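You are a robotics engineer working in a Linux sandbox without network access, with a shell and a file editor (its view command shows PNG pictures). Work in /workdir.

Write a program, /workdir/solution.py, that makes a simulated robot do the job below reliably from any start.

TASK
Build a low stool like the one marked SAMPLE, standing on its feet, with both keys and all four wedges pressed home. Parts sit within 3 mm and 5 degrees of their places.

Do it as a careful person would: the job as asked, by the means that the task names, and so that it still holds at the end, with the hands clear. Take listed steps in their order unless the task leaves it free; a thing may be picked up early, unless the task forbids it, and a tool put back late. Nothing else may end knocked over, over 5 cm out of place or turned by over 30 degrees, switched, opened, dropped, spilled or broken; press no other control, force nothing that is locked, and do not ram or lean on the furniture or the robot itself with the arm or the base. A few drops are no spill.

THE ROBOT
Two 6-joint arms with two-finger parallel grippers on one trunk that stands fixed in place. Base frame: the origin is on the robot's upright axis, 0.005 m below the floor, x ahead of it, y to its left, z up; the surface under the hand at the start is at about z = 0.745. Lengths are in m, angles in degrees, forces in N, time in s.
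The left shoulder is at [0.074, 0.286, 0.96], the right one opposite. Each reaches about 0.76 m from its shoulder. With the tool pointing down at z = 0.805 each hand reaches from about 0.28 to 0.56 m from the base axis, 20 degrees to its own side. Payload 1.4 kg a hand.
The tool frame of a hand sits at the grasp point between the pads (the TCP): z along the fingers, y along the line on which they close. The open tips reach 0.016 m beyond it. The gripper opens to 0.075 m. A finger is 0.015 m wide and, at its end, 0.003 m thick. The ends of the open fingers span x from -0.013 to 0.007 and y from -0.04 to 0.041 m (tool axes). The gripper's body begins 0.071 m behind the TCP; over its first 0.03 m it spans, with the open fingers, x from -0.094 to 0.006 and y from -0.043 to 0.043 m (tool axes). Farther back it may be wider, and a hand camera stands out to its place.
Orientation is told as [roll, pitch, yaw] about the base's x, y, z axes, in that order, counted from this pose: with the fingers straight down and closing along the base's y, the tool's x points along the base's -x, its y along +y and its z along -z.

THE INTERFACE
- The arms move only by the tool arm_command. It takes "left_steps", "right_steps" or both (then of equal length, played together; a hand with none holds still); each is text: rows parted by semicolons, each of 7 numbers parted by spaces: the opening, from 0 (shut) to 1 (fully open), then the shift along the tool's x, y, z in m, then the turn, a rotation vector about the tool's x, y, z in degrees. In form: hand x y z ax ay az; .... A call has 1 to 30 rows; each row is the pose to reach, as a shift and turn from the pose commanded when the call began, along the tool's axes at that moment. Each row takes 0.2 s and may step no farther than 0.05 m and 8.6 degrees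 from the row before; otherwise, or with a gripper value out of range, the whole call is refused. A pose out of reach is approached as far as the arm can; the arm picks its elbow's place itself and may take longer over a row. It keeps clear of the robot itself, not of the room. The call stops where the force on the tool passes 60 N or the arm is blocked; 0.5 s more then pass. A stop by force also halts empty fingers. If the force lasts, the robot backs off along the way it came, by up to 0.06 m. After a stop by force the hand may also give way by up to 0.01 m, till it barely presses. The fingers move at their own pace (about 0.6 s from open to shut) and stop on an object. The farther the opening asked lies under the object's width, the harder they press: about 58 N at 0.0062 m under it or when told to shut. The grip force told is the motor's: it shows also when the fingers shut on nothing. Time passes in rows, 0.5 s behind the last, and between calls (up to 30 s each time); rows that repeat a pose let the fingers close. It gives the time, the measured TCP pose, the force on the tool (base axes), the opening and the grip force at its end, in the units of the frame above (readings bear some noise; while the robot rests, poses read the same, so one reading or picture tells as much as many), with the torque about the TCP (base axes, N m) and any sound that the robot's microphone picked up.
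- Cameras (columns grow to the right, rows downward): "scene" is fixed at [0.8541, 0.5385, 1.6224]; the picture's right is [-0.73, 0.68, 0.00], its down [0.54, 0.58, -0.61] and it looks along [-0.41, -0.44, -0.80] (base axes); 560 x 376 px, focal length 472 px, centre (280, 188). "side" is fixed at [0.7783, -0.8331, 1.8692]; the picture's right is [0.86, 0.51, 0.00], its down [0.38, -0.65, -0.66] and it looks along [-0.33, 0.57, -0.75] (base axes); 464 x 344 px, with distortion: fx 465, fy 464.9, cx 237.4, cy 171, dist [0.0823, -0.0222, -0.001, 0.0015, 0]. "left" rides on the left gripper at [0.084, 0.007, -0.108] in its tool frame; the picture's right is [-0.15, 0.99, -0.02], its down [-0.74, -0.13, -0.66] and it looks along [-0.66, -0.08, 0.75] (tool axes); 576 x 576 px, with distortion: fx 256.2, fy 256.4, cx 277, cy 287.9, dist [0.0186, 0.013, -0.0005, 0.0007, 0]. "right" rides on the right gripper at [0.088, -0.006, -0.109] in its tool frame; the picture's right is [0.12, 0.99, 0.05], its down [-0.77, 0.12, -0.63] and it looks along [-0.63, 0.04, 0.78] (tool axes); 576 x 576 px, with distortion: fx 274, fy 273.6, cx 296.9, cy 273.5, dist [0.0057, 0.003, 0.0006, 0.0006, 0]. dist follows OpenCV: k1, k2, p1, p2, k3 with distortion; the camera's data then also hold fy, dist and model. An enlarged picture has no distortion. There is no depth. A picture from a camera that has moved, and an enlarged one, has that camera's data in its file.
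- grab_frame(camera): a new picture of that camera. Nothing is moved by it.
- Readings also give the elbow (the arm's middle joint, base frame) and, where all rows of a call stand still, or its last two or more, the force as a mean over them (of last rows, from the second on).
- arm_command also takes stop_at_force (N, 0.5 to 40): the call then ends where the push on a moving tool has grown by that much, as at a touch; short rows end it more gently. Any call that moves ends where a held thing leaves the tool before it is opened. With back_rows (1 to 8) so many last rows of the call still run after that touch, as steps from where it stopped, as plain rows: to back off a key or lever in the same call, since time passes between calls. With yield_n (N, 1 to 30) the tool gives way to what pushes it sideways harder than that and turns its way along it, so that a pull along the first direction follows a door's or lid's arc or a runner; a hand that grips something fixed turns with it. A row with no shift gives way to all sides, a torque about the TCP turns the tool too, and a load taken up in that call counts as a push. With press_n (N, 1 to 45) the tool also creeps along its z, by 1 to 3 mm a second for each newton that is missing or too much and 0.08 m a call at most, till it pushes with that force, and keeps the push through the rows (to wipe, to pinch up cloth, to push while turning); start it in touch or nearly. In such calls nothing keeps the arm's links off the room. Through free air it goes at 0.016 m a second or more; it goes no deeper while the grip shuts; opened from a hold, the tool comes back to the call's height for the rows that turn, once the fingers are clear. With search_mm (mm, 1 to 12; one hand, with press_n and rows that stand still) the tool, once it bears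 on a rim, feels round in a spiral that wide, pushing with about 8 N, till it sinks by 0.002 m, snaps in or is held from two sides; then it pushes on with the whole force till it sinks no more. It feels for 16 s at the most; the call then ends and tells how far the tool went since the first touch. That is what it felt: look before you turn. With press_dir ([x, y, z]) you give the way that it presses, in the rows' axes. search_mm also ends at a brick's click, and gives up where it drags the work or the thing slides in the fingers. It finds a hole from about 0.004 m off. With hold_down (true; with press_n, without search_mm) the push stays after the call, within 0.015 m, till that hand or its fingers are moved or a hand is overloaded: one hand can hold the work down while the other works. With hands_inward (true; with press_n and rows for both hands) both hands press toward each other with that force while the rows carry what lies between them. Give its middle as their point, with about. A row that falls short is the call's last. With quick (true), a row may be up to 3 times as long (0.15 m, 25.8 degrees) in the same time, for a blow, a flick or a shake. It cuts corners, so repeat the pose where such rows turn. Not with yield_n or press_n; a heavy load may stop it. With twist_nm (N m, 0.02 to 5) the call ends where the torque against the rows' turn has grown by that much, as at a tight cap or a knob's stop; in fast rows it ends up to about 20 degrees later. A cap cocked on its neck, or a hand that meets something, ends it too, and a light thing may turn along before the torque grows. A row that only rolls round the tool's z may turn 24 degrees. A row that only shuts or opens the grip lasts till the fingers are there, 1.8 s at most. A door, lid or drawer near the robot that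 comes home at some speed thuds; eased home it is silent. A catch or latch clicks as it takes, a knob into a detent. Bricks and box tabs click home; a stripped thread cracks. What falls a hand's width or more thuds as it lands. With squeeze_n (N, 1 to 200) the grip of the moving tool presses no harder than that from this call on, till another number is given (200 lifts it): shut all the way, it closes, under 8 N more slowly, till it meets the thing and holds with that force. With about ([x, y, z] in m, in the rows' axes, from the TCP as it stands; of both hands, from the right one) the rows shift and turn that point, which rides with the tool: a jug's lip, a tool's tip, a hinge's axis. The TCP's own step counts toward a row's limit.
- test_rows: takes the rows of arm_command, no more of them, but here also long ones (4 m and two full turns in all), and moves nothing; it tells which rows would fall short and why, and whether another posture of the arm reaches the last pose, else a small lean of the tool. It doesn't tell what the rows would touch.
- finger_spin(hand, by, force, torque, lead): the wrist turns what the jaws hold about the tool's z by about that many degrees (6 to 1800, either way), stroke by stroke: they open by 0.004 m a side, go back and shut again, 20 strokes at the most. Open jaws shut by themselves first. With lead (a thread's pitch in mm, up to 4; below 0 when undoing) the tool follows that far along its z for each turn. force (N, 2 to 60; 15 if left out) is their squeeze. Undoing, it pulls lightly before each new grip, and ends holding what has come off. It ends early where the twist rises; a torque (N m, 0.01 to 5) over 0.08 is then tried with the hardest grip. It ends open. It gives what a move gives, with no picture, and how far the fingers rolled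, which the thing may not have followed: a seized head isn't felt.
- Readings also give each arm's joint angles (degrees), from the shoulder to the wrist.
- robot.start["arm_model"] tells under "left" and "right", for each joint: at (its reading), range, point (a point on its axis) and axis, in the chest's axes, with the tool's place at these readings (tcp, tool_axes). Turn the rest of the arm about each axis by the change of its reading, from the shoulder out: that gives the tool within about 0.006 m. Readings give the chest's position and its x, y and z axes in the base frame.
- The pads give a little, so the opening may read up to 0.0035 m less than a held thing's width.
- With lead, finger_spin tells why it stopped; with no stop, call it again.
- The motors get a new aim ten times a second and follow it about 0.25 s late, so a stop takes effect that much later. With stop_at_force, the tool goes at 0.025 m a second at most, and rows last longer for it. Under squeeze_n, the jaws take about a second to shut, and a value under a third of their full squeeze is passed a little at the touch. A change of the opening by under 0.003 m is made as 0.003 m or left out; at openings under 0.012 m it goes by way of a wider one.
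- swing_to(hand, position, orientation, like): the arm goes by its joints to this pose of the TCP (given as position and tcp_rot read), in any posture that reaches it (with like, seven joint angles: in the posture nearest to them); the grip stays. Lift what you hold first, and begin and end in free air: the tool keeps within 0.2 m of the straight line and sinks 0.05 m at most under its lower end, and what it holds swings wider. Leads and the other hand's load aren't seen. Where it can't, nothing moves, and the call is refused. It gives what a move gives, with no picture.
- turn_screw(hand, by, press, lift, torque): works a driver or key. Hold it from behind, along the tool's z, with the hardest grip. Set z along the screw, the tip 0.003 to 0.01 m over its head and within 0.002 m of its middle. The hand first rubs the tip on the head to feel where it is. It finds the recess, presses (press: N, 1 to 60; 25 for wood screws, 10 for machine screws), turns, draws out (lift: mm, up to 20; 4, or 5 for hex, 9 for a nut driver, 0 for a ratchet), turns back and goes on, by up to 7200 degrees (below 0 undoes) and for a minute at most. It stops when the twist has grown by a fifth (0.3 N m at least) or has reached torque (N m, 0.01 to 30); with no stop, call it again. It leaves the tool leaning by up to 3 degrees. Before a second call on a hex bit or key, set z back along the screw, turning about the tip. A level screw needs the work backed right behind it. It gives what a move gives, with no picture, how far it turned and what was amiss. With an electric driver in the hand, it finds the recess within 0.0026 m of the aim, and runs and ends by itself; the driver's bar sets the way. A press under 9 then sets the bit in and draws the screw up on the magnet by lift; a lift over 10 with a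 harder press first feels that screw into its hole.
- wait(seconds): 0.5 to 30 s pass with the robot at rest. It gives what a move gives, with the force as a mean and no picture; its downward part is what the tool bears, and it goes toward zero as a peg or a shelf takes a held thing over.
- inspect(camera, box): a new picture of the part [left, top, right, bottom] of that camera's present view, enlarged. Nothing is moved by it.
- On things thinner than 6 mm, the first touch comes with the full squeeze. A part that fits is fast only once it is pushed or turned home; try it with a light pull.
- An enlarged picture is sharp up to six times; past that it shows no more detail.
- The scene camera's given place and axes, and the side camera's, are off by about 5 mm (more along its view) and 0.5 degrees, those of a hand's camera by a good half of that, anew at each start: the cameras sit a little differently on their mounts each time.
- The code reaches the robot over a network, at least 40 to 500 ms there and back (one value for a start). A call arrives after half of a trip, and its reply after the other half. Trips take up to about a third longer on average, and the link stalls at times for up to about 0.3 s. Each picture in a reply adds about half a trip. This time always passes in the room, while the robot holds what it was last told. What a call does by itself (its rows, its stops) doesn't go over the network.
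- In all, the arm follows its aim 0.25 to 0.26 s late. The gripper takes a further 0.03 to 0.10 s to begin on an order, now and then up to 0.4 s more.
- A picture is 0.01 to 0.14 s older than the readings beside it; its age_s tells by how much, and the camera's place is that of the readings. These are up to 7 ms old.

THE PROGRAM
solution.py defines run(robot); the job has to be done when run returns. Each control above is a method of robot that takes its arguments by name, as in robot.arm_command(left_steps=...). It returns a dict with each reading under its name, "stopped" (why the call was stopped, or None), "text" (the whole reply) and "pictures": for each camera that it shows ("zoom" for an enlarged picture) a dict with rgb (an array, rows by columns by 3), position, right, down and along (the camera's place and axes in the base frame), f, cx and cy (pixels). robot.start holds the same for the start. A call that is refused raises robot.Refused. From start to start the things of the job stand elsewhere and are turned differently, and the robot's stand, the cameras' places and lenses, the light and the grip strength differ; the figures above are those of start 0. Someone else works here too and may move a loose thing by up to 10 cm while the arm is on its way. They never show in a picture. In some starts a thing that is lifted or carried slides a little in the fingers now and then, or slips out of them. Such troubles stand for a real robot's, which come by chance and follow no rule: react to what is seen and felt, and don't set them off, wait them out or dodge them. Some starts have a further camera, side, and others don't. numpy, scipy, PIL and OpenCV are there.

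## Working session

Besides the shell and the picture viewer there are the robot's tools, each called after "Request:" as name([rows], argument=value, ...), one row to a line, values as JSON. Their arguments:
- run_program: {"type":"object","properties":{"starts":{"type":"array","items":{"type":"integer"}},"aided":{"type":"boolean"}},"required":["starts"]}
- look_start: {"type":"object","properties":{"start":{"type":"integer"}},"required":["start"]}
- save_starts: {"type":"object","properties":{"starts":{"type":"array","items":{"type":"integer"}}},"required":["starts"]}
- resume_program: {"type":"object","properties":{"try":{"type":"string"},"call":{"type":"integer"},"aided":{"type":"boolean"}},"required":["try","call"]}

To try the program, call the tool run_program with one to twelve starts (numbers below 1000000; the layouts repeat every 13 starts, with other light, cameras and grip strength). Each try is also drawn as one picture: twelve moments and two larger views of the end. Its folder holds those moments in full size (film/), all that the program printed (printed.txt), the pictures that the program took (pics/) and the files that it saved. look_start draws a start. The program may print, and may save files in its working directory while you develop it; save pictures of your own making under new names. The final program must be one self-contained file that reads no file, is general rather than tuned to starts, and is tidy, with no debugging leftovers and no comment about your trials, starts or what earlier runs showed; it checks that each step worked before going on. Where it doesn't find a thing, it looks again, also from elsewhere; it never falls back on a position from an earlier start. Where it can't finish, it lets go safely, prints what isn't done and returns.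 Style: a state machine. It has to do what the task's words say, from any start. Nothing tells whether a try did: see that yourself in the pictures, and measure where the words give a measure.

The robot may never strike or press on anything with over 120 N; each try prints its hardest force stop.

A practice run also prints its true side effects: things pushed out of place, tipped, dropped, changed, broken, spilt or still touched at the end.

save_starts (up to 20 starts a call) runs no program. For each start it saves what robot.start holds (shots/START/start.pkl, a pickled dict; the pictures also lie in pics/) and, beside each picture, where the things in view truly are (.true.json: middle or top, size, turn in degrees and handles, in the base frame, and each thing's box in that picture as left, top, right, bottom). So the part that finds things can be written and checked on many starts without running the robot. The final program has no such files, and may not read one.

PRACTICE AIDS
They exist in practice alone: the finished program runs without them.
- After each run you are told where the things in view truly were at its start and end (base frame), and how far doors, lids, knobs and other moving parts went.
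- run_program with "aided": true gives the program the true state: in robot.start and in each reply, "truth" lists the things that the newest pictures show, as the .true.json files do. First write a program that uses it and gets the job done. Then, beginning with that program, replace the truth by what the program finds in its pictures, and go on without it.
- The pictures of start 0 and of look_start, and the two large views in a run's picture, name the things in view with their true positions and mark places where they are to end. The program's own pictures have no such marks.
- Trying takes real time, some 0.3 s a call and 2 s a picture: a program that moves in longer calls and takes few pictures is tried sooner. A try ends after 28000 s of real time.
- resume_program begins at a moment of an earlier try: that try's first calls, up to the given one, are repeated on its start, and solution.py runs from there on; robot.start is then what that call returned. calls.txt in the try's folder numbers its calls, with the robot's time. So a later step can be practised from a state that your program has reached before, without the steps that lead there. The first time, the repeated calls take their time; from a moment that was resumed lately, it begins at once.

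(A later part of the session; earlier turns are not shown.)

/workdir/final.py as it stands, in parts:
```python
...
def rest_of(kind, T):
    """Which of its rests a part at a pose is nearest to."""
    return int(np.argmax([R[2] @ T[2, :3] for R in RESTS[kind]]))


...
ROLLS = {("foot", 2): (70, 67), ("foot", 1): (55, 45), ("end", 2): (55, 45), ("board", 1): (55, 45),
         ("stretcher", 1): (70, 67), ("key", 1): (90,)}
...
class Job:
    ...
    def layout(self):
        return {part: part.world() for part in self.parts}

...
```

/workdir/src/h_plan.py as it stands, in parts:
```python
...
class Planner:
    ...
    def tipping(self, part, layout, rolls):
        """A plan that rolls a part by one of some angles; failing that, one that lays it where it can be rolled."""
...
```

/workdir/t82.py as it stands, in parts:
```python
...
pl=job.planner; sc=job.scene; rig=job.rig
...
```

```bash
cd /workdir && sed -n 330,600p src/h_plan.py; cat t82.py; cat exp/dropat.py
```

```text
                kin = kin[[other for other in self.slots if other.kind == slot.kind].index(slot):]
            around = {part: T for part, T in layout.items() if part in kin or part.kind != slot.kind}
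            options = []
            for arm in self.arms_for(slot.kind):
                placing = self.hand_costs(arm, grasps, origin @ way, self.built(slot, origin), 0.008)
                taking = np.min([self.taking_costs(arm, slot.kind, layout[part], self.waiting(slot, around, part))
                                 for part in (kin if slot.kind in LOOSE else kin[:1])], axis=0)
                taking = np.minimum(taking, taking[self.twins(slot.kind)]) - grasps.cost
                options.append(reach(arm, tools, placing + np.minimum(taking, MOVE if slot.kind in LOOSE else np.inf)))
            costs = costs + np.min(options, axis=0)
            if slot is self.slots[FIRST]:
                way = np.array([lifted(way[-1], 0.045), shifted(way[-1], -SPARE * scale / 1000 * X)])
                costs += reach(self.holder, way[:, None] @ grasps.T, grasps.cost)
            if slot.kind == "key":
                head = apply(slot.home(scale), SHAPES["key"].high * Z * scale)
                pokes, way = make_pokes(), np.array([pose(head + height * Z) for height in (0.045, 0)])
                own = self.hand_costs(self.builder, pokes, origin @ way, self.built(slot, origin), 0.0)
                costs += np.min([reach(arm, way[:, None] @ pokes.T, own) for arm in self.rig.arms.values()], axis=0)
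            sites, costs = sites[np.isfinite(costs)], costs[np.isfinite(costs)]
            if DEBUG>1: print("   ",slot.kind,slot.place,len(sites))
            if not len(sites):
                return []
        for part, T in layout.items():
            if part.kind in ("board", "stretcher"):
                costs += MOVE * (plan_gaps(patch(*self.zone()), sites, [self.solid(part.kind, T)]) < 0.02)
        if DEBUG: print('sites',len(sites),np.sort(costs)[:5])
        return sites[np.argsort(costs)]

    def choose_site(self):
        """Settle on the easiest site at which the whole job can be played through."""
        layout = {part: part.world() for part in self.parts}
        tried = []
        for site in self.sites(layout):
            if len(tried) < 40 and not any(is_near(site, T, 0.025, 15) for T in tried):
                tried.append(site)
                self.stool.T = lifted(site, -self.rig.floor())
                if self.rehearse(dict(layout)):
                    return site
        return None

    def rehearse(self, layout):
        scale, racked = self.scene.scale, {part: T for part, T in layout.items() if part.kind not in LOOSE}
        end = self.site @ self.slots[FIRST].home(scale)
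        hold = self.hold(self.slots[FIRST], end, -SPARE, self.waiting(self.slots[FIRST], racked))
        if hold is None:
            return False
        self.holding = self.holder.solids(inverse(self.holder.hand, hold.way[-1] @ hold.grasp), hold.width)
        for slot in self.slots:
            kin = self.supply(slot.kind, racked)
            if kin:
                part = next((part for part in kin if self.delivery(part, racked[part], slot, racked)), None)
                if DEBUG and not part: print('  no delivery',slot.kind,slot.place)
                if part is None:
                    return False
                del racked[part]
        placed = {}
        for _ in range(12):
            if len(placed) == 2 and not self.unready(layout):
                return True
            move = self.next_move(layout, placed)
            if move is None:
                if DEBUG: print('  stuck',[p.kind for p in self.unready(layout)],len(placed))
                return False
            part, slot, plan = move
            layout[part] = plan.way[-1]
            if DEBUG: print('  move',part.kind,plan.arm.hand,'slot' if slot else 'aside',plan.way[-1][:2,3].round(2),round(yaw_of(plan.way[-1])),'tilt',round(180-tilt_of(plan.grasp)),'at',apply(plan.grasp,PAD)*1000); getattr(self,'log',[]).append((part,plan.way[-1]))
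            if slot:
                placed[part] = slot
        return False

    # -- readying the loose parts --------------------------------------------

    def zone_solid(self):
        return Solid(Shape([box(*(self.zone().T.ravel() * 1000))], creases=False), 1.0, self.site)

    def goals(self, kind):
        return [slot for slot in self.slots if slot.kind == kind and slot.part is None]

    def footprint(self, kind, T):
        """Points in a part's frame that cover what it covers of the bench at a pose."""
        R = resting(kind, T)
        corners = SHAPES[kind].corners @ R.T * self.scene.scale
        return patch(corners.min(0), corners.max(0)) @ R

    def is_ready(self, part, T, layout, slots):
        """Whether a part lying at a pose is off the site and can later be taken from there to any of some slots."""
        return (plan_gaps(self.footprint(part.kind, T), T[None], [self.zone_solid()])[0] > 0.012
                and all(self.delivery(part, T, slot, layout) for slot in slots))

    def unready(self, layout):
        """The boards and the stretcher that have to be moved before the first end is stood up."""
        return [part for part, T in layout.items() if part.kind in ("board", "stretcher") and not self.slots[FIRST].part
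                and not self.is_ready(part, T, layout, self.goals(part.kind))]

    def next_move(self, layout, placed):
        """The next (part, slot or None, plan) that clears the site or sets a foot on it; None if there is none."""
        unready = sorted(self.unready(layout), key=lambda part: part.kind != "stretcher")
        for part in unready:
            plan = self.aside(part, layout, self.goals(part.kind))
            if plan:
                return part, None, plan
        feet = [part for part in layout if part.kind == "foot" and part not in placed]
        for part in unready + feet:
            plan = self.tug(part, layout)
            if plan:
                return part, None, plan
        slots = [slot for slot in self.slots[FEET] if slot not in placed.values()]
        for slot, part in itertools.product(slots, feet):
            way, others = self.site @ slot.way(self.scene.scale), self.waiting(self.slots[0], layout, part)
            if clearances(self.solid("foot", way[-1:]), others, 0.01)[0] > 0.008:
                plan = self.choose("foot", layout[part], way, self.rig.free_arms(), others, self.rig.busy())
                if plan:
                    return part, slot, plan
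        for part in feet:
            plan = self.aside(part, layout, slots)
            if plan:
                return part, None, plan
        return None

    def free_spots(self, kind, T, others):
        """Poses on the bench for a part lying as it does at a pose, with their crowding and their gap to the site."""
        lie = lying_pose(SHAPES[kind], self.scene.scale, resting(kind, T))
        x, y, yaw = np.random.default_rng(2).uniform((0.2, -0.75, 0), (0.7, 0.75, 360), (12000, 3)).T
        spots, outline = flat_poses(x, y, self.rig.floor(), yaw) @ lie, self.footprint(kind, T)
        room = np.minimum(plan_gaps(outline, spots, others), self.on_bench(outline, spots) + 0.005)
        spots, room = spots[room > 0.018][:2500], room[room > 0.018][:2500]
        return spots, 0.05 / np.minimum(room, 0.08), plan_gaps(outline, spots, [self.zone_solid()])

    def parking(self, arm):
        """A free place on which a hand can set its load down as it lay; failing that, the one that it came from."""
        part = arm.load
        spots, crowding, off_site = self.free_spots(part.kind, arm.source, self.rig.things() + self.rig.partner(arm))
        tools = spots @ inv(part.T)
        costs = crowding + (off_site < 0.02) + np.maximum(arm.strain(tools), arm.strain(lifted(tools, 0.04)))
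        usable = (index for index in np.argsort(costs)[:100] if np.isfinite(costs[index]))
        return next((spots[index] for index in usable if self.is_passable(arm, spots[[index]])), arm.source)

    def is_passable(self, arm, way):
        """Whether a hand can take its load along a way as it holds it now."""
        tools = way @ inv(arm.load.T)
        return (arm.leeway(tools).min() > -1
                and self.rig.room(arm, inverse(arm.hand, tools), arm.gripped, self.rig.things()).min() > -0.003)

    def aside(self, part, layout, slots):
        """A plan that puts a part where it can later be taken to its slot, or a step nearer to that."""
        scale, kind, start = self.scene.scale, part.kind, layout[part]
        grasps, arms = self.grasps(kind, start), self.rig.free_arms()
        if not len(grasps.T) or (is_on_end(kind, start) and kind != "key"):
            return None
        others, margin = self.waiting(self.slots[0], layout, part), MARGINS[rest_of(kind, start) > 0]
        spots, crowding, off_site = self.free_spots(kind, start, others)
        lying = {arm: self.lying_costs(arm, grasps, spots) for arm in self.rig.arms.values()}
        bring = np.min([(lying[arm] + self.taking_costs(arm, kind, start, others)).min(1) for arm in arms], axis=0)
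        onward = []
        for slot in slots:
            around, options = self.built(slot, self.site) + self.holding * (slot in self.slots[THREADED]), []
            for arm, flip in itertools.product(self.arms_for(kind), FLIPS):
                way = self.site @ slot.way(scale) @ flip
                placing = self.hand_costs(arm, grasps, way, around, 0.008) + arm.strain(way[:, None] @ grasps.T).max(0)
                options.append((lying[arm] + placing).min(1))
            onward.append(np.min(options, axis=0))
        if kind == "foot":
            later = np.min(onward, axis=0) + crowding
        else:
            nearness = np.where(off_site > 0.022, 0.05 / np.maximum(off_site, 0.01), np.inf)
            later = np.max(onward, axis=0) + crowding + nearness
        for hops in range(4):
            costs = bring + later
            for index in np.argsort(costs)[:25]:
                spot = spots[index]
                if np.isfinite(costs[index]) and (kind == "foot" or hops or self.is_ready(part, spot, layout, slots)):
                    plan = self.choose(kind, start, way_down(spot), arms, others, self.rig.busy(), margin)
                    if plan:
                        return plan
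            by_grasp = {arm: (lying[arm] + later[:, None]).min(0, initial=np.inf) for arm in arms}
            later = crowding + np.min([(lying[arm] + by_grasp[arm]).min(1) for arm in arms], axis=0)
        return None

    def rolled_ways(self, kind, start, others, roll):
        """Ways that set a part down rolled by some degrees toward its next face, and each arm's costs for each grasp."""
        grasps, arms = self.grasps(kind, start), self.rig.free_arms()
        after, before = (pose(R=RESTS[kind][rest_of(kind, start) - back]) for back in (roll > 0, 0))
        spots, crowding, off_site = self.free_spots(kind, after, others)
        onward = np.min([self.lying_costs(arm, self.grasps(kind, after), spots).min(1) for arm in arms], axis=0)
        spots = spots @ inv(after) @ blend(before, after, roll / 90)
        spots = lifted(spots, self.rig.floor() + 0.001 - heights(self.solid(kind, spots)).min(initial=1))
        ways = spots[:, None] @ np.array([pose(0.045 * before[2, :3]), np.eye(4)])
        return ways, {arm: (onward + crowding + MOVE * (off_site < 0.03))[:, None]
                      + self.hand_costs(arm, grasps, spots[:1], [], 0.002)
                      + arm.strain(ways[:, :, None] @ grasps.T).max(1) for arm in arms}

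    def tipping(self, part, layout, rolls):
        """A plan that rolls a part by one of some angles; failing that, one that lays it where it can be rolled."""
        kind, start, others = part.kind, layout[part], self.waiting(self.slots[0], layout, part)
        rolling, later = {}, 0.0
        for roll in (*rolls, 0):
            ways, placing = self.rolled_ways(kind, start, others, roll)
            if roll:
                rolling = {arm: costs.min(0) for arm, costs in placing.items()}
            else:
                later = np.min([(placing[arm] + rolling[arm]).min(1, initial=40) for arm in placing], axis=0)
            options = []
            for arm in placing:
                costs = (self.taking_costs(arm, kind, start, others) + placing[arm]).min(1) + later
                options += [(cost, arm, way) for cost, way in zip(costs, ways) if np.isfinite(cost)]
            if DEBUG: print('  tip options',roll,len(options),np.sort([o[0] for o in options])[:5])
            for _, arm, way in sorted(options, key=lambda option: option[0])[:60]:
                plan = self.choose(kind, start, way, [arm], others, self.rig.busy(), MARGINS[1], FLIPS[:1])
                if plan:
                    return plan
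        return None

    def tug(self, part, layout):
        """For a part that no hand can take squarely: a plan to take it askew, so that the closing fingers turn it."""
        kind, start, arms = part.kind, layout[part], self.rig.free_arms()
        grasps, others = self.grasps(kind, start), self.waiting(self.slots[0], layout, part)
        if any(np.isfinite(self.taking_costs(arm, kind, start, others)).any() for arm in arms):
            return None
        options = []
        for arm, skew, (grasp, width, cost) in itertools.product(arms, both_ways(10, 20, 30), zip(*grasps)):
            pivot = apply(start @ grasp, PAD)
            swung = np.array([pose(pivot, rot(Z, share * skew)) @ pose(-pivot) @ start for share in (0.3, 0.65, 1)])
            strain = arm.strain(np.array([swung[-1], lifted(swung[-1], 0.045)]) @ grasp).max()
            if np.isfinite(strain):
                options.append((cost + strain + (skew / 20) ** 2, arm, swung, grasp, width))
        for _, arm, swung, grasp, width in sorted(options, key=lambda option: option[0]):
            path = inverse(arm.hand, np.array([lifted(swung[-1] @ grasp, h) for h in (0, 0.012, 0.025, 0.045)]))
            if (self.rig.room(arm, path, FULL_OPENING, others + [self.solid(kind, start)], limit=0.003).min() > 0.002
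                    and clearances(self.solid(kind, swung), others, 0.01).min() > 0.006):
                inward = unit((arm.shoulder - start[:3, 3]) * (1, 1, 0))
                spots = np.array([shifted(swung[-1], pull * inward) for pull in (0.06, 0.03, 0.0)])
                free = ((clearances(self.solid(kind, spots), others, 0.02) > 0.018)
                        & (self.on_bench(self.footprint(kind, start), spots) > 0))
                spot = spots[free.argmax() if free.any() else -1]
                return Plan(arm, inv(start) @ swung[-1], grasp, width, FULL_OPENING, way_down(spot))
        return None

    def crown(self, kind, T):
        """A point on top of a part at a pose, near its middle but well off its holes."""
        shape, scale = SHAPES[kind], self.scene.scale
        eye, reach = apply(T, shape.middle * scale) + Z, min(shape.radius / 10, 0.007)
        for offset in sorted(itertools.product(both_ways(0, 0.025, 0.05), repeat=2), key=np.linalg.norm):
            rays = (*offset, -1) + reach * np.array([0 * X, X, -X, Y, -Y])
            depths = shape.cast(apply(inv(T), eye) / scale, rays @ T[:3, :3] / scale)[0]
            if depths.max() < depths.min() + 0.01:
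                return eye + depths[0] * rays[0]
        raise Setback("the %s offers no face to the fingertips" % kind)

    def drag(self, part):
        """For a part that no hand can take at all: a plan to draw it into the open under the shut fingertips."""
        rig, kind, start = self.rig, part.kind, part.world()
        others, outline, arms = rig.things([part]), self.footprint(kind, start), rig.free_arms()
        touches, crown, options = make_touches(), pose(self.crown(kind, start)), []
        touching = {arm: self.hand_costs(arm, touches, crown[None], others, 0.0) for arm in arms}
        tools = inv(start) @ crown @ touches.T
        for heading, count in itertools.product(range(0, 360, 15), (4, 7, 11, 16)):
            way = np.array([shifted(start, 0.01 * step * rot(Z, heading) @ X) for step in range(count)])
            gaps, inside = clearances(self.solid(kind, way), others, 0.003), self.on_bench(outline, way)[-1]
            before, after = np.minimum(plan_gaps(outline, way[[0, -1]], others), 0.05)
            if gaps.min() > gaps[0] - 0.002 and inside > 0.01:
                taking = min(self.taking_costs(arm, kind, way[-1], others).min(initial=np.inf) for arm in arms)
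                for arm in arms if np.isfinite(taking) or after > before + 0.005 else ():
                    costs = (min(taking, 12) + 0.1 / (after + 0.005) + 0.08 * count + touching[arm]
                             + arm.strain(way[[0, -1], None] @ tools).max(0))
                    options += [(cost, arm, T, way) for cost, T in zip(costs, tools) if np.isfinite(cost)]
        for _, arm, T, way in sorted(options, key=lambda option: option[0]):
            paths = (inverse(arm.hand, poses @ T) for poses in (way_down(way[-1]), way, lifted(way, 0.012)))
            if all(rig.room(arm, path, 0.0, others, limit=0.003).min() > 0.002 for path in paths):
                return Plan(arm, np.eye(4), T, 0.0, 0.0, way)
        return None
import off,sys,time,numpy as np
g=off.env(sys.argv[1]); globals().update({k:v for k,v in g.items() if not k.startswith('__')})
pl=job.planner; sc=job.scene; rig=job.rig
slot=job.next_slot(); part=job.supply(slot)[0]; print(slot.kind, pl.site[:3,3]*1000, yaw_of(pl.site))
rnd=np.random.default_rng(int(sys.argv[2])); n=0
while n<int(sys.argv[3]):
    x,y,yaw=rnd.uniform((-.22,-.15,0),(.3,.15,360)); rest=rnd.integers(1,len(RESTS[part.kind]))
    T=pl.site@flat_pose(x,y,0,yaw)@lying_pose(SHAPES[part.kind],sc.scale,RESTS[part.kind][rest])
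    if clearances(pl.solid(part.kind,T[None]),rig.things([part]),0.003)[0]<0 or pl.on_bench(pl.footprint(part.kind,T),T[None])[0]<0: continue
    n+=1; out='%4.0f %4.0f rest %d:'%(1000*x,1000*y,rest)
    for k in range(6):
        sc.reset(part,rig.bench,inv(rig.bench.T)@T,1,1)
        if any(pl.choose(slot.kind,T,job.way(slot),pl.arms_for(slot.kind),rig.things([part]),rig.busy(),m) for m in MARGINS): out+=' direct'; break
        out+=' (%.0f)'%min(pl.taking_costs(a,part.kind,T,rig.things([part])).min(initial=np.inf) for a in rig.free_arms())
        for name,f in (('aside',lambda:pl.aside(part,job.layout(),[slot])),('tug',lambda:pl.tug(part,job.layout())),('drag',lambda:pl.drag(part))):
            p=f()
            if p: break
        if not p: out+=' NONE'; break
        out+=' '+name; T=p.way[-1]
    print(out,flush=True)


_next3=Job.next_step; PH=[]
def next_step(self):
    if not PH:
        PH.append(1); arm=self.carrier(); rig=self.rig
        for z in np.arange(0.02,0.2,0.01):
            T=pose(apply(self.planner.site,(*DROP,z)),arm.load.world()[:3,:3]@rot(X,TILT)); tool=self.hands.tool_for(arm,T)
            if arm.leeway(tool)>1 and rig.room(arm,[inverse(arm.hand,tool)],arm.gripped+0.004,rig.things(),rig.carried(arm))[0]>0.002: break
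        print('!! drop from %.0f'%(1000*z)); self.hands.go(arm,tool)
        rig.set_grip(arm,arm.gripped+0.004,4); rig.set_grip(arm,0,4); raise Setback('injected')
    st=_next3(self)
    if st.__name__=='fetch_part' and len(PH)==1 and FORCE: PH.append(2); return self.drag_part
    if st.__name__==STOP: print('!! in again [%d]'%self.rig.robot.n); return None
    return st
Job.next_step=next_step
```

```bash
cd /workdir && python3 - <<'E'
import re
p='src/h_plan.py'; s=open(p).read()
s=s.replace('''"""Ways that set a part down rolled by some degrees toward its next face, and each arm's costs for each grasp."""''','''"""Ways that set a part down rolled by some degrees toward its next face, and each arm's costs per grasp."""''')
open(p,'w').write(s)
p='t82.py'; s=open(p).read()
s=s.replace("for name,f in (('aside',","for name,f in (('tip',lambda:pl.tipping(part,job.layout(),ROLLS[part.kind,rest_of(part.kind,T)]) if (part.kind,rest_of(part.kind,T)) in ROLLS else None),('aside',")
open(p,'w').write(s)
E
./mkfinal.sh; awk 'length>120' final.py; cat off.py; echo "DROP=(0.12,0.11); TILT=25; FORCE=0; STOP='lay_board'" > exp/arg.py; ./mkd.sh runs/059_start55/state_391.pkl exp/dropat.py exp/arg.py; export OMP_NUM_THREADS=1; timeout 500 python3 t82.py runs/059_start55/state_391.pkl 1 8
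```

```text
3350 final.py
"""offline helper: load the debug build and a state pickle"""
import os
os.environ['OMP_NUM_THREADS']=os.environ['OPENBLAS_NUM_THREADS']='1'
import sys,runpy,types
def env(path=None):
    src=''.join(open(f).read() for f in sorted(__import__('glob').glob('/workdir/src/?_*.py'))+['/workdir/exp/dbg.py','/workdir/exp/debug.py'])
    g={'__name__':'<run_path>'}; exec(compile(src,'solution.py','exec'),g); g['print']=print
    if path:
        class R: start={}; Refused=Exception
        spy=g['Spy'](R()); g['job'],g['state']=g['load'](path,spy)
    return g
key [350.4   2.7 735.1] -90.36853019506154
  46  135 rest 2: (1) aside (1) aside (1) aside (1) aside (1) aside (1) aside
  -7   15 rest 2: (inf) NONE
  tip options 90 0 []
  tip options 0 540 [11.9 12.  12.3 12.3 12.3]
  tip options 90 271 [5.5 5.8 5.8 5.8 5.8]
-136  141 rest 1: (2) tip (1) tip direct
  tip options 90 271 [5.4 5.7 5.7 5.7 5.8]
-188   42 rest 1: (1) tip direct
  46   76 rest 2: (inf) drag (1) aside direct
-142   -5 rest 2: (inf) drag (0) aside direct
  tip options 90 0 []
  tip options 0 0 []
  tip options 90 0 []
  tip options 0 0 []
 -25  -55 rest 1: (inf) drag (inf) NONE
  tip options 90 0 []
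  tip options 0 0 []
  tip options 90 768 [5.9 6.1 6.1 6.1 6.1]
 -22   68 rest 1: (inf) drag (1) tip (0) aside direct
```

```bash
cd /workdir && cat src/i_skill.py
```

```text
# ----------------------------------------------------------------------------
# Handling parts
# ----------------------------------------------------------------------------

HOVER = 0.045


def is_amiss(report, node):
    """Whether a fit's report says that a thing doesn't show where it should."""
    share, weight = report.get(node, (1, 0))
    return (share * weight + 3) / (weight + 3) < 0.5


class Hands:
    """Taking, carrying and releasing parts, with a look before and after each."""

    def __init__(self, rig):
        self.rig, self.scene = rig, rig.scene
        self.towed = {}

    def mm(self, x, y, z):
        """A shift in the stool's millimetres."""
        return pose(np.array([x, y, z]) * self.scene.scale / 1000)

    def middle(self, node):
        return apply(node.world(), node.shape.middle * self.scene.scale)

    def lowest(self, node, T=None):
        """The height of a thing's lowest point, as it is or at a pose."""
        return heights(self.scene.solid(node, (node.world() if T is None else T)[None]))[0]

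    # -- looking -------------------------------------------------------------

    def unsettle(self, node, millimetres):
        """Allow that a thing has slid in the fingers, or on what it stands on."""
        holder = next((arm for arm in self.rig.arms.values() if arm.load is node), None)
        if holder:
            self.scene.loosen(node, *millimetres * np.array([(1, 0.05, 1), (0.1, 1.4, 0.1)]), holder.tool.T)
        else:
            self.scene.loosen(node, *millimetres * np.array([(1, 1, 0), (0, 0, 0.5)]), WORLD)

    def follow(self):
        """A foot goes where the end that stands in it goes."""
        for foot, end in self.towed.items():
            T = end.world()
            self.scene.reset(foot, self.rig.bench, flat_pose(*T[:2, 3], 0, yaw_of(T)), (1, 1, 0), (0, 0, 1))

    def shove(self, node, millimetres):
        """Allow that a thing, with all that it is built into, has been shifted well."""
        root = next(link for link in node.chain() if link.parent.parent is None)
        self.unsettle(root, millimetres)
        if root is not node:
            self.scene.loosen(node, 1.5, 1.5)

    def pictures(self, arms, point=None, span=0.15):
        """Views from some hands, and close ones round a point from all cameras that see it; anew if a hand stirs."""
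        rig = self.rig
        close = [name for name, camera in rig.cameras.items() if point is not None
                 and distance(camera.world(), pose(point)) > 1.1 * span and rig.sees(name, point, span)]
        for _ in range(3):
            views = [rig.picture(arm.hand) for arm in arms]
            tools = [arm.tool.T for arm in arms]
            views += [rig.picture(name, point, span) for name in close[::-1]][::-1]
            if all(is_near(arm.tool.T, T, 0.0002, 0.04) for arm, T in zip(arms, tools)):
                break
            if DEBUG: print('   stirred')
        return views

    def compare(self, views, subjects=(), shift=6):
        """Fit the scene to some views, in which the subjects may have shifted by some millimetres."""
        self.follow()
        report = self.rig.fit(views, subjects, lambda node: self.shove(node, shift))
        if DEBUG: DEBUG.looked(self, views, report, subjects)
        return report

    def watch(self, arms, subjects=(), point=None, span=0.15, shift=6):
        """Look with some hands, and closely round a point; the subjects must show about where expected."""
        report = self.compare(self.pictures(arms, point, span), subjects, shift)
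        for node in subjects:
            if is_amiss(report, node):
                raise Setback("the %s isn't where it should be" % node.kind, node)
        return report

    def look_round(self, point, span, count=3):
        """Go to places from which the free hands see a point, the best one last, and yield the views at each."""
        for arm, T in self.rig.vantages(point, span, count)[::-1]:
            with contextlib.suppress(NoWay):
                self.go(arm, T, FULL_OPENING)
                yield self.pictures([arm], point, span)

    def examine(self, arm, part, subjects=()):
        """Look at a part with one hand; at a small one also closely."""
        small = part.shape.radius < 0.05
        return self.watch([arm], [part, *subjects], self.middle(part) if small else None, 0.1)

    # -- moving --------------------------------------------------------------

    def rest(self, arm, turn=45, wary=()):
        """Put an empty hand up and aside, well clear of the other arm, looking toward the middle of the bench."""
        usual, wary = tool_pose((0.29, 0.34 * arm.side, 1.02), -turn * arm.side, 15), [*wary, *self.rig.partner(arm)]
        for swing in (0, 20, 40, 60):
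            T = pose(arm.shoulder, rot(Z, swing * arm.side)) @ pose(-arm.shoulder) @ usual
            bodies = arm.bodies([inverse(arm.hand, T)], FULL_OPENING)
            if all(clearances(body, wary, 0.07)[0] > 0.06 for body, _ in bodies):
                break
        if not is_near(arm.tool.T, T, 0.04, 10):
            self.rig.travel(arm, T)

    def go(self, arm, T, opening=None):
        """Take a tool through free air to a pose; the other hand first makes room, if it is empty."""
        for other in self.rig.free_arms():
            if other is not arm and arm.leeway(T) > -1:
                self.rest(other, wary=arm.solids(inverse(arm.hand, T), arm.width))
        if opening is not None:
            arm.grip = opening / FULL_OPENING
        self.rig.travel(arm, T)

    @staticmethod
    def tool_for(arm, T):
        """The tool's pose that gives its load a pose."""
        return T @ inv(arm.load.T)

    def bring(self, arm, *poses, step=0.012, forces=()):
        """Take a load straight through some poses, its origin exerting a force at each."""
        leads = [arm.yielding(force, T[:3, 3]) for force, T in zip(forces, poses)]
        self.rig.glide(arm, *[self.tool_for(arm, T) for T in poses], step=step, leads=leads)

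    def carry(self, arm, T, subjects=()):
        """Take a load through free air to a pose, and see how it sits in the fingers there."""
        self.go(arm, self.tool_for(arm, T))
        self.unsettle(arm.load, 0.4)
        self.examine(arm, arm.load, subjects)

    def line_up(self, arm, goal, subjects, mouths, helpers=()):
        """Bring a load before the mouths of its joints, as closely as looking again allows; the goal is a function."""
        mouths = np.atleast_2d(mouths)
        self.bring(arm, goal())
        self.unsettle(arm.load, 0.3)
        self.watch([arm, *helpers], [arm.load, *subjects], mouths.mean(0), 0.12 + np.ptp(mouths, axis=0).max())
        self.rig.settle(arm, self.tool_for(arm, goal()), 0.0014, mouths)
        arm.way_out = arm.tool.T

    # -- taking and releasing ------------------------------------------------

    def take(self, part, plan):
        """Come down on a part and shut the fingers on it."""
        rig, arm = self.rig, plan.arm

        def target(height):
            return lifted(part.world() @ plan.flip @ plan.grasp, height)

        if DEBUG: DEBUG.plan(part, plan)
        self.go(arm, target(HOVER), plan.opening)
        if part.parent is rig.bench:
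            self.unsettle(part, 5)
        if part not in self.watch([arm], [part]):
            raise Setback("the %s is out of sight" % part.kind, part)
        rig.glide(arm, target(0.014))
        self.watch([arm], [part])
        arm.trim(0.5)
        rig.glide(arm, target(0), step=0.006)
        rig.settle(arm, target(0), 0.002, tries=3)
        rig.set_grip(arm, 0, 5)
        if abs(arm.width + 0.0007 - plan.width) > 0.0025:
            rig.set_grip(arm, plan.opening)
            raise Setback("the fingers didn't shut squarely on the %s" % part.kind, part)
        self.attach(part, plan)

    def attach(self, part, plan):
        """The pads square and centre the part that they hold."""
        arm = plan.arm
        T = inv(arm.tool.T) @ part.world() @ plan.flip
        axis = np.abs(T[1, :3]).argmax()
        R = turned(np.cross(T[:3, axis] * np.sign(T[1, axis]), Y)) @ T[:3, :3]
        pinched = apply(inv(T), PAD)
        pinched[axis] = apply(plan.grasp, PAD)[axis]
        self.scene.reset(part, arm.tool, pose(PAD - R @ pinched, R), (1.2, 0.5, 1.2), (0.4, 2, 0.4), arm.tool.T)
        arm.load, arm.gripped, arm.source, arm.fumbles = part, plan.width, part.world(), 0
        arm.locate(arm.q)

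    def fetch(self, part, plan):
        """Take a part and lift it clear; higher, if it swings down in the fingers."""
        arm = plan.arm
        self.take(part, plan)
        base = self.lowest(part)
        for _ in range(3):
            arm.way_out = lifted(arm.tool.T, HOVER)
            self.rig.glide(arm, arm.way_out)
            arm.trim(0.7)
            self.examine(arm, part)
            if self.lowest(part) > base + HOVER / 4:
                break

    def back_out(self, arm):
        """After a setback, take a load out of the joint that it was going into, and see how it sits in the fingers."""
        arm.fumbles += 1
        if arm.way_out is not None:
            way_out, arm.way_out = arm.way_out, None
            self.rig.glide(arm, way_out, step=0.005)
        part = arm.load
        if is_amiss(self.compare(self.pictures([arm], self.middle(part), 3 * part.shape.radius), [part], 15), part):
            arm.fumbles += 1

    def release(self, arm, parent, T, millimetres, degrees, slack=0.014):
        """Open the fingers; the part is then expected at a pose against a new parent."""
        part = arm.load
        self.rig.set_grip(arm, arm.gripped + slack)
        arm.load = arm.way_out = None
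        self.scene.reset(part, parent, T, millimetres, degrees)
        arm.locate(arm.q)

    def let_slip(self, arm):
        """Open the fingers; the part is expected where it was taken from, if that is below, or else on the bench."""
        T = arm.load.world()
        below = np.linalg.norm((T - arm.source)[:2, 3]) < 0.015
        T = arm.source if below else lifted(T, self.rig.floor() - self.lowest(arm.load))
        self.release(arm, self.rig.bench, inv(self.rig.bench.T) @ T, *ASKEW)

    def shed(self, arm, T):
        """Lower a load by feel toward a pose, however it hangs in the fingers, and let go."""
        tool = self.tool_for(arm, T)
        self.go(arm, lifted(tool, 0.07))
        self.rig.sink(arm, tool[:3, 3], tool[2, 3], TOUCH)
        self.rig.relax(arm)
        self.let_slip(arm)
        self.withdraw(arm)

    def withdraw(self, arm, height=HOVER):
        """Raise an empty hand in the plane of its pads, on a slant where that gives it more room."""
        rig, T = self.rig, arm.tool.T
        obstacles, level = rig.things() + rig.partner(arm), unit(np.cross(T[:3, 1], Z))

        def goal(slant):
            return shifted(T, height * (np.cross(level, T[:3, 1]) + slant * level))

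        def merit(slant):
            path = straight(arm, T, goal(slant), height / 6)
            gaps = [-1] if path is None else rig.room(arm, path, arm.width, obstacles)
            return min(gaps) + np.mean(gaps) - 0.002 * abs(slant)

        rig.glide(arm, goal(max((0, -0.4, 0.4, -0.9, 0.9), key=merit)))
        arm.trim(0.7)

    def slip_out(self, arm):
        """Draw the lower finger from under a part along the bench, steepening it so that the part slides off."""
        T = arm.tool.T
        up = T[:3, 1] * np.sign(T[2, 1])
        tip, ahead, slope = apply(T, 0.016 * Z) - arm.width / 2 * up, unit(up * (1, 1, 0)), np.degrees(np.arccos(up[2]))
        goals = (pose(tip - 0.03 * ahead, rot(np.cross(Z, ahead), share * (48 - slope))) @ pose(-tip) @ T
                 for share in (1, 0.7, 0.4, 0))
        self.rig.glide(arm, next((goal for goal in goals if arm.leeway(goal) > 0), T), step=0.008, leads=[arm.lead])

    def move(self, part, plan):
        """Fetch a part and set it on the bench at the end of a plan's way; firmly, if it is to drop over an edge."""
        rig, arm, T = self.rig, plan.arm, plan.way[-1]
        self.fetch(part, plan)
        level = lifted(T, -self.lowest(part, T))
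        rest = settled(part.kind, self.scene.scale, level)
        drop = angle_between(rest, level)
        force, rides_finger = 4 * (drop > 5), drop > 30
        self.carry(arm, lifted(rig.bench.T @ level, 0.04))
        self.bring(arm, lifted(rig.bench.T @ level, 0.006))
        rig.settle(arm, self.tool_for(arm, lifted(rig.bench.T @ level, 0.006)), 0.002, tries=3)
        self.bring(arm, lifted(rig.bench.T @ level, -0.002), step=0.004, forces=[-force * Z])
        self.release(arm, rig.bench, rest, 0.01, 0.01, 0.034 if rides_finger else 0.014)
        if rides_finger:
            self.slip_out(arm)
        self.unsettle(part, 3 + force)
        self.withdraw(arm)
        self.watch([arm], [part])

    def drag(self, part, plan):
        """Bear on a part with the shut fingertips and draw it along a plan's way, over which they come in."""
        rig, arm = self.rig, plan.arm
        tool, pull = plan.way[0] @ plan.grasp, (plan.way[-1] - plan.way[0])[:3, 3]
        crown = apply(plan.grasp, 0.016 * Z)

        def target(height, share=0):
            return shifted(tool, apply(part.world() - plan.way[0], crown) + height * Z + share * pull)

        if DEBUG: DEBUG.plan(part, plan)
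        self.go(arm, target(HOVER, 1), 0.0)
        self.watch([arm], [part])
        rig.glide(arm, target(0.012, 1), target(0.012))
        self.examine(arm, part)
        rig.settle(arm, target(0.005), 0.0015)
        leads = [arm.yielding(force, apply(part.world(), crown)) for force in (-5 * Z, 2 * unit(pull) - 5 * Z)]
        rig.glide(arm, target(0), target(0, 1), step=0.004, leads=leads)
        if DEBUG: print('!!  dragged',pull*1000,arm.force,(arm.tool.T-target(0,1))[:3,3]*1000)
        rig.relax(arm)
        rig.glide(arm, target(HOVER, 1))
        self.scene.reset(part, rig.bench, inv(rig.bench.T) @ shifted(part.world(), pull), *ASKEW)
```

Request:
resume_program(try="059_start55", call=391, aided=true)

```text
start 55: the program ran to its end; ended at 908 s after 298 calls; force stops 0; side effects: st seat0 is still touched; picture: runs/087_start55/film.png
truly, at the start (base frame, m): stool stretcher middle [0.446, 0.048, 0.755], turned -151.0 degrees; stool end middle [0.485, -0.203, 0.808], turned -94.0 degrees; stool foot middle [0.546, 0.198, 0.745], turned -137.0 degrees; seat board middle [0.441, 0.336, 0.743], turned -4.0 degrees; tusk key middle [0.352, -0.224, 0.768], turned -94.0 degrees; stool end middle [0.48, -0.279, 0.808], turned -94.0 degrees; stool foot middle [0.512, 0.515, 0.745], turned 66.0 degrees; seat board middle [0.441, 0.434, 0.743], turned 174.0 degrees; tusk key middle [0.349, -0.281, 0.768], turned -94.0 degrees; tenon wedge middle [0.303, -0.175, 0.759], turned -94.0 degrees; tenon wedge middle [0.3, -0.221, 0.759], turned -94.0 degrees; tenon wedge middle [0.297, -0.267, 0.759], turned -94.0 degrees; tenon wedge middle [0.294, -0.313, 0.759], turned -94.0 degrees
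truly, at the end (base frame, m): stool stretcher middle [0.351, 0.002, 0.808], turned -90.0 degrees; stool end middle [0.351, 0.093, 0.81], turned -90.0 degrees; stool foot middle [0.35, -0.088, 0.745], turned -90.0 degrees; seat board middle [0.44, 0.335, 0.786], turned -4.0 degrees; stool end middle [0.351, -0.088, 0.81], turned -90.0 degrees; stool foot middle [0.351, 0.093, 0.745], turned 90.0 degrees; seat board middle [0.441, 0.434, 0.743], turned 174.0 degrees; tusk key middle [0.351, -0.104, 0.821], turned 90.0 degrees; tenon wedge middle [0.303, -0.175, 0.759], turned -94.0 degrees; tenon wedge middle [0.3, -0.221, 0.759], turned -94.0 degrees; tenon wedge middle [0.297, -0.267, 0.759], turned -94.0 degrees; tenon wedge middle [0.294, -0.313, 0.759], turned -94.0 degrees; sample stool middle [0.774, 0.16, 0.817], turned -111.0 degrees
!! drop from 70
!! [394] injected ['next_step'] ['key']
!! lost key [399]
!! found key moved 37 turned 115 up [   0. -100.    0.] low 0 [426]
!!  dragged [15. 26.  0.] [-3.1 -3.5  5.8] [-4.5 -2.4 -0.6]
!! lost key [443]
!! found key moved 6 turned 0 up [  0.5 100.    0.3] low -0 [480]
!! in again [689]
```

```bash
cd /workdir && grep -v '^ *look\|stirred' runs/087_start55/log.txt | cut -c1-170 | grep -v '^    *\[' | head -90
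```

```text
STATE next_step call 391 real 0 cpu 4 scale 0.955 floor 735.1
!! drop from 70
Setback in next_step: injected
!! [394] injected ['next_step'] ['key']
STATE recover call 394 real 8 cpu 4 scale 0.955 floor 735.1
!! lost key [399]
STATE next_step call 400 real 16 cpu 4 scale 0.955 floor 735.1
STATE search call 402 real 18 cpu 4 scale 0.955 floor 735.1
  spots [[ 479.8 -151.3  750.1]
 [ 447.6 -119.4  764.9]
 [ 478.  -164.2  750.1]
 [ 486.8 -164.6  750.1]
 [ 312.8  388.2  735.1]]
    trial False 0.06 [ 460.3 -119.9    2. ] [-0.4 41.5 91. ]
    trial False 0.37 [ 452.7 -155.9    8.3] [-69.4  72.   -1.1]
    trial False 0.39 [ 513.7 -158.9    7.6] [69.4 72.   1.1]
    trial False 0.39 [ 513.8 -158.6    7.4] [-72.2 -69.1   2. ]
    trial True 0.92 [ 452.8 -156.1    4.8] [ -0. 100.   0.]
   seen [ 56.3 103.6 -80.7]
!! found key moved 37 turned 115 up [   0. -100.    0.] low 0 [426]
STATE next_step call 426 real 50 cpu 11 scale 0.954 floor 735.1
STATE tip_part call 428 real 54 cpu 11 scale 0.954 floor 735.1
  tip options 90 0 []
  tip options 0 0 []
STATE drag_part call 428 real 55 cpu 12 scale 0.954 floor 735.1
 PLAN key right at [-0.  10.8 30.5] close z tilt 16 to [ 468.3 -129.9  739.9] 84
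!!  dragged [15. 26.  0.] [-3.1 -3.5  5.8] [-4.5 -2.4 -0.6]
!! lost key [443]
STATE next_step call 443 real 82 cpu 15 scale 0.954 floor 735.1
STATE search call 445 real 83 cpu 15 scale 0.954 floor 735.0
  spots [[ 503.3 -129.9  750. ]
 [ 498.7 -133.1  739.8]
 [ 497.8 -142.6  750. ]
 [ 498.8 -148.8  750. ]
 [ 460.2 -340.5  735. ]]
    trial False 0.92 [ 468.3 -129.9    4.8] [  0.5 100.    0.3]
   seen [ 33.7 113.8 -82. ]
!! found key moved 6 turned 0 up [  0.5 100.    0.3] low -0 [480]
STATE next_step call 480 real 126 cpu 21 scale 0.954 floor 734.9
STATE tip_part call 482 real 128 cpu 21 scale 0.954 floor 734.9
  tip options 90 0 []
  tip options 0 295 [12.7 13.3 13.4 13.5 13.6]
 PLAN key right at [ 0.   4.2 54.4] close x tilt 82 to [479.9 -41.5 740.7] 14
STATE next_step call 508 real 164 cpu 24 scale 0.954 floor 734.9
STATE tip_part call 510 real 166 cpu 24 scale 0.954 floor 734.9
  tip options 90 173 [6.1 6.2 6.2 6.3 6.3]
 PLAN key right at [ 0.   5.5 54.4] close x tilt -58 to [ 269.1 -371.8  735.9] 153
STATE next_step call 535 real 209 cpu 27 scale 0.954 floor 734.9
STATE fetch_part call 537 real 211 cpu 27 scale 0.954 floor 734.9
 PLAN key right at [ 0.   0.  52.5] close y tilt 0 to [ 349.7 -103.5  814.3] -90
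STATE next_step call 548 real 227 cpu 28 scale 0.954 floor 734.9
STATE start_pin call 550 real 229 cpu 28 scale 0.954 floor 734.9
   lined up 5 [-0.3 -1.2  4.8] [ 1.8  0.3 -0.4]
   slid [ 1.1  1.8 -5.5] [-0.8 -0.4  2.8]
   straight [ 0.7  0.7 -8.7] [3.4 1.9 1. ]
   seen [-0.1  0.7 -8.8]
   seen [ 0.4  0.3 -9. ]
   pin [ 0.2  0.1 23. ] [ 0.2 -0.1 -0.5]
STATE next_step call 578 real 293 cpu 35 scale 0.954 floor 734.9
STATE drive_key call 580 real 294 cpu 35 scale 0.954 floor 734.9
 PLAN key right at [0.  4.6 6.7] close x tilt 8 to [ 350.3 -107.2  851.3] -90
      sink left 18.9 force [-0.2 -0.7  1.5] side [0.1 0.5]
      sink left 15.2 force [0.5 0.1 2.8] side [ 0.4 -0. ]
      sink left 10.8 force [-0.2 -0.3  2.7] side [0.6 1. ]
      sink left 7.4 force [0.3 0.7 2.5] side [0.7 0.3]
      sink left 5.7 force [-0.2 -0.   2.9] side [0.7 0.4]
      sink left 4.1 force [-0.1 -0.1  2.4] side [0.5 0.9]
      sink left 1.7 force [-0.2  0.3  2.8] side [0.5 0.6]
      sink left 0.7 force [0.9 0.7 0.6] side [0.6 0.3]
      sink left 0.5 force [2.5 1.6 1.3] side [0.5 0.7]
   pin [0.3 0.1 5.6] [-0.   0.3 -0.3]
      sink left 0.8 force [-0.5  0.1  2. ]
   pin [0.2 0.1 5.4] [-0.1  0.3 -0.2]
      sink left 0.4 force [-1.8 -1.   2.3]
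   pin [ 0.1 -0.   3.8] [-0.1  0.3 -0. ]
      sink left 0.5 force [-0.5 -0.1  2.6]
   pin [-0.5 -0.1  1.7] [-0.2  0.9 -0.2]
      sink left 0.3 force [-0.8 -0.5  1.7]
   pin [-0.7 -0.2  1.7] [-0.3  1.1 -0.3]
      sink left -0.3 force [ 0.1 -0.1  2. ]
   pin [-0.4 -0.2  1.6] [-0.3  0.6 -0.3]
      sink left 0.1 force [-1.5 -1.5  1.3]
   pin [-0.1 -0.2  1.5] [-0.2 -0.1 -0. ]
      sink left 0.0 force [-1.6 -1.5  2.2]
   pin [ 0.1 -0.2  0.4] [-0.2 -0.2 -0. ]
      sink left 0.1 force [-0.7 -0.5  1.7]
   pin [ 0.2 -0.1  0.4] [-0.1 -0.3 -0. ]
      sink left -0.2 force [-0.7  0.1  2.1]
   pin [ 0.2 -0.1 -0.2] [-0.2 -0.2  0. ]
STATE next_step call 676 real 431 cpu 46 scale 0.954 floor 735.0
```

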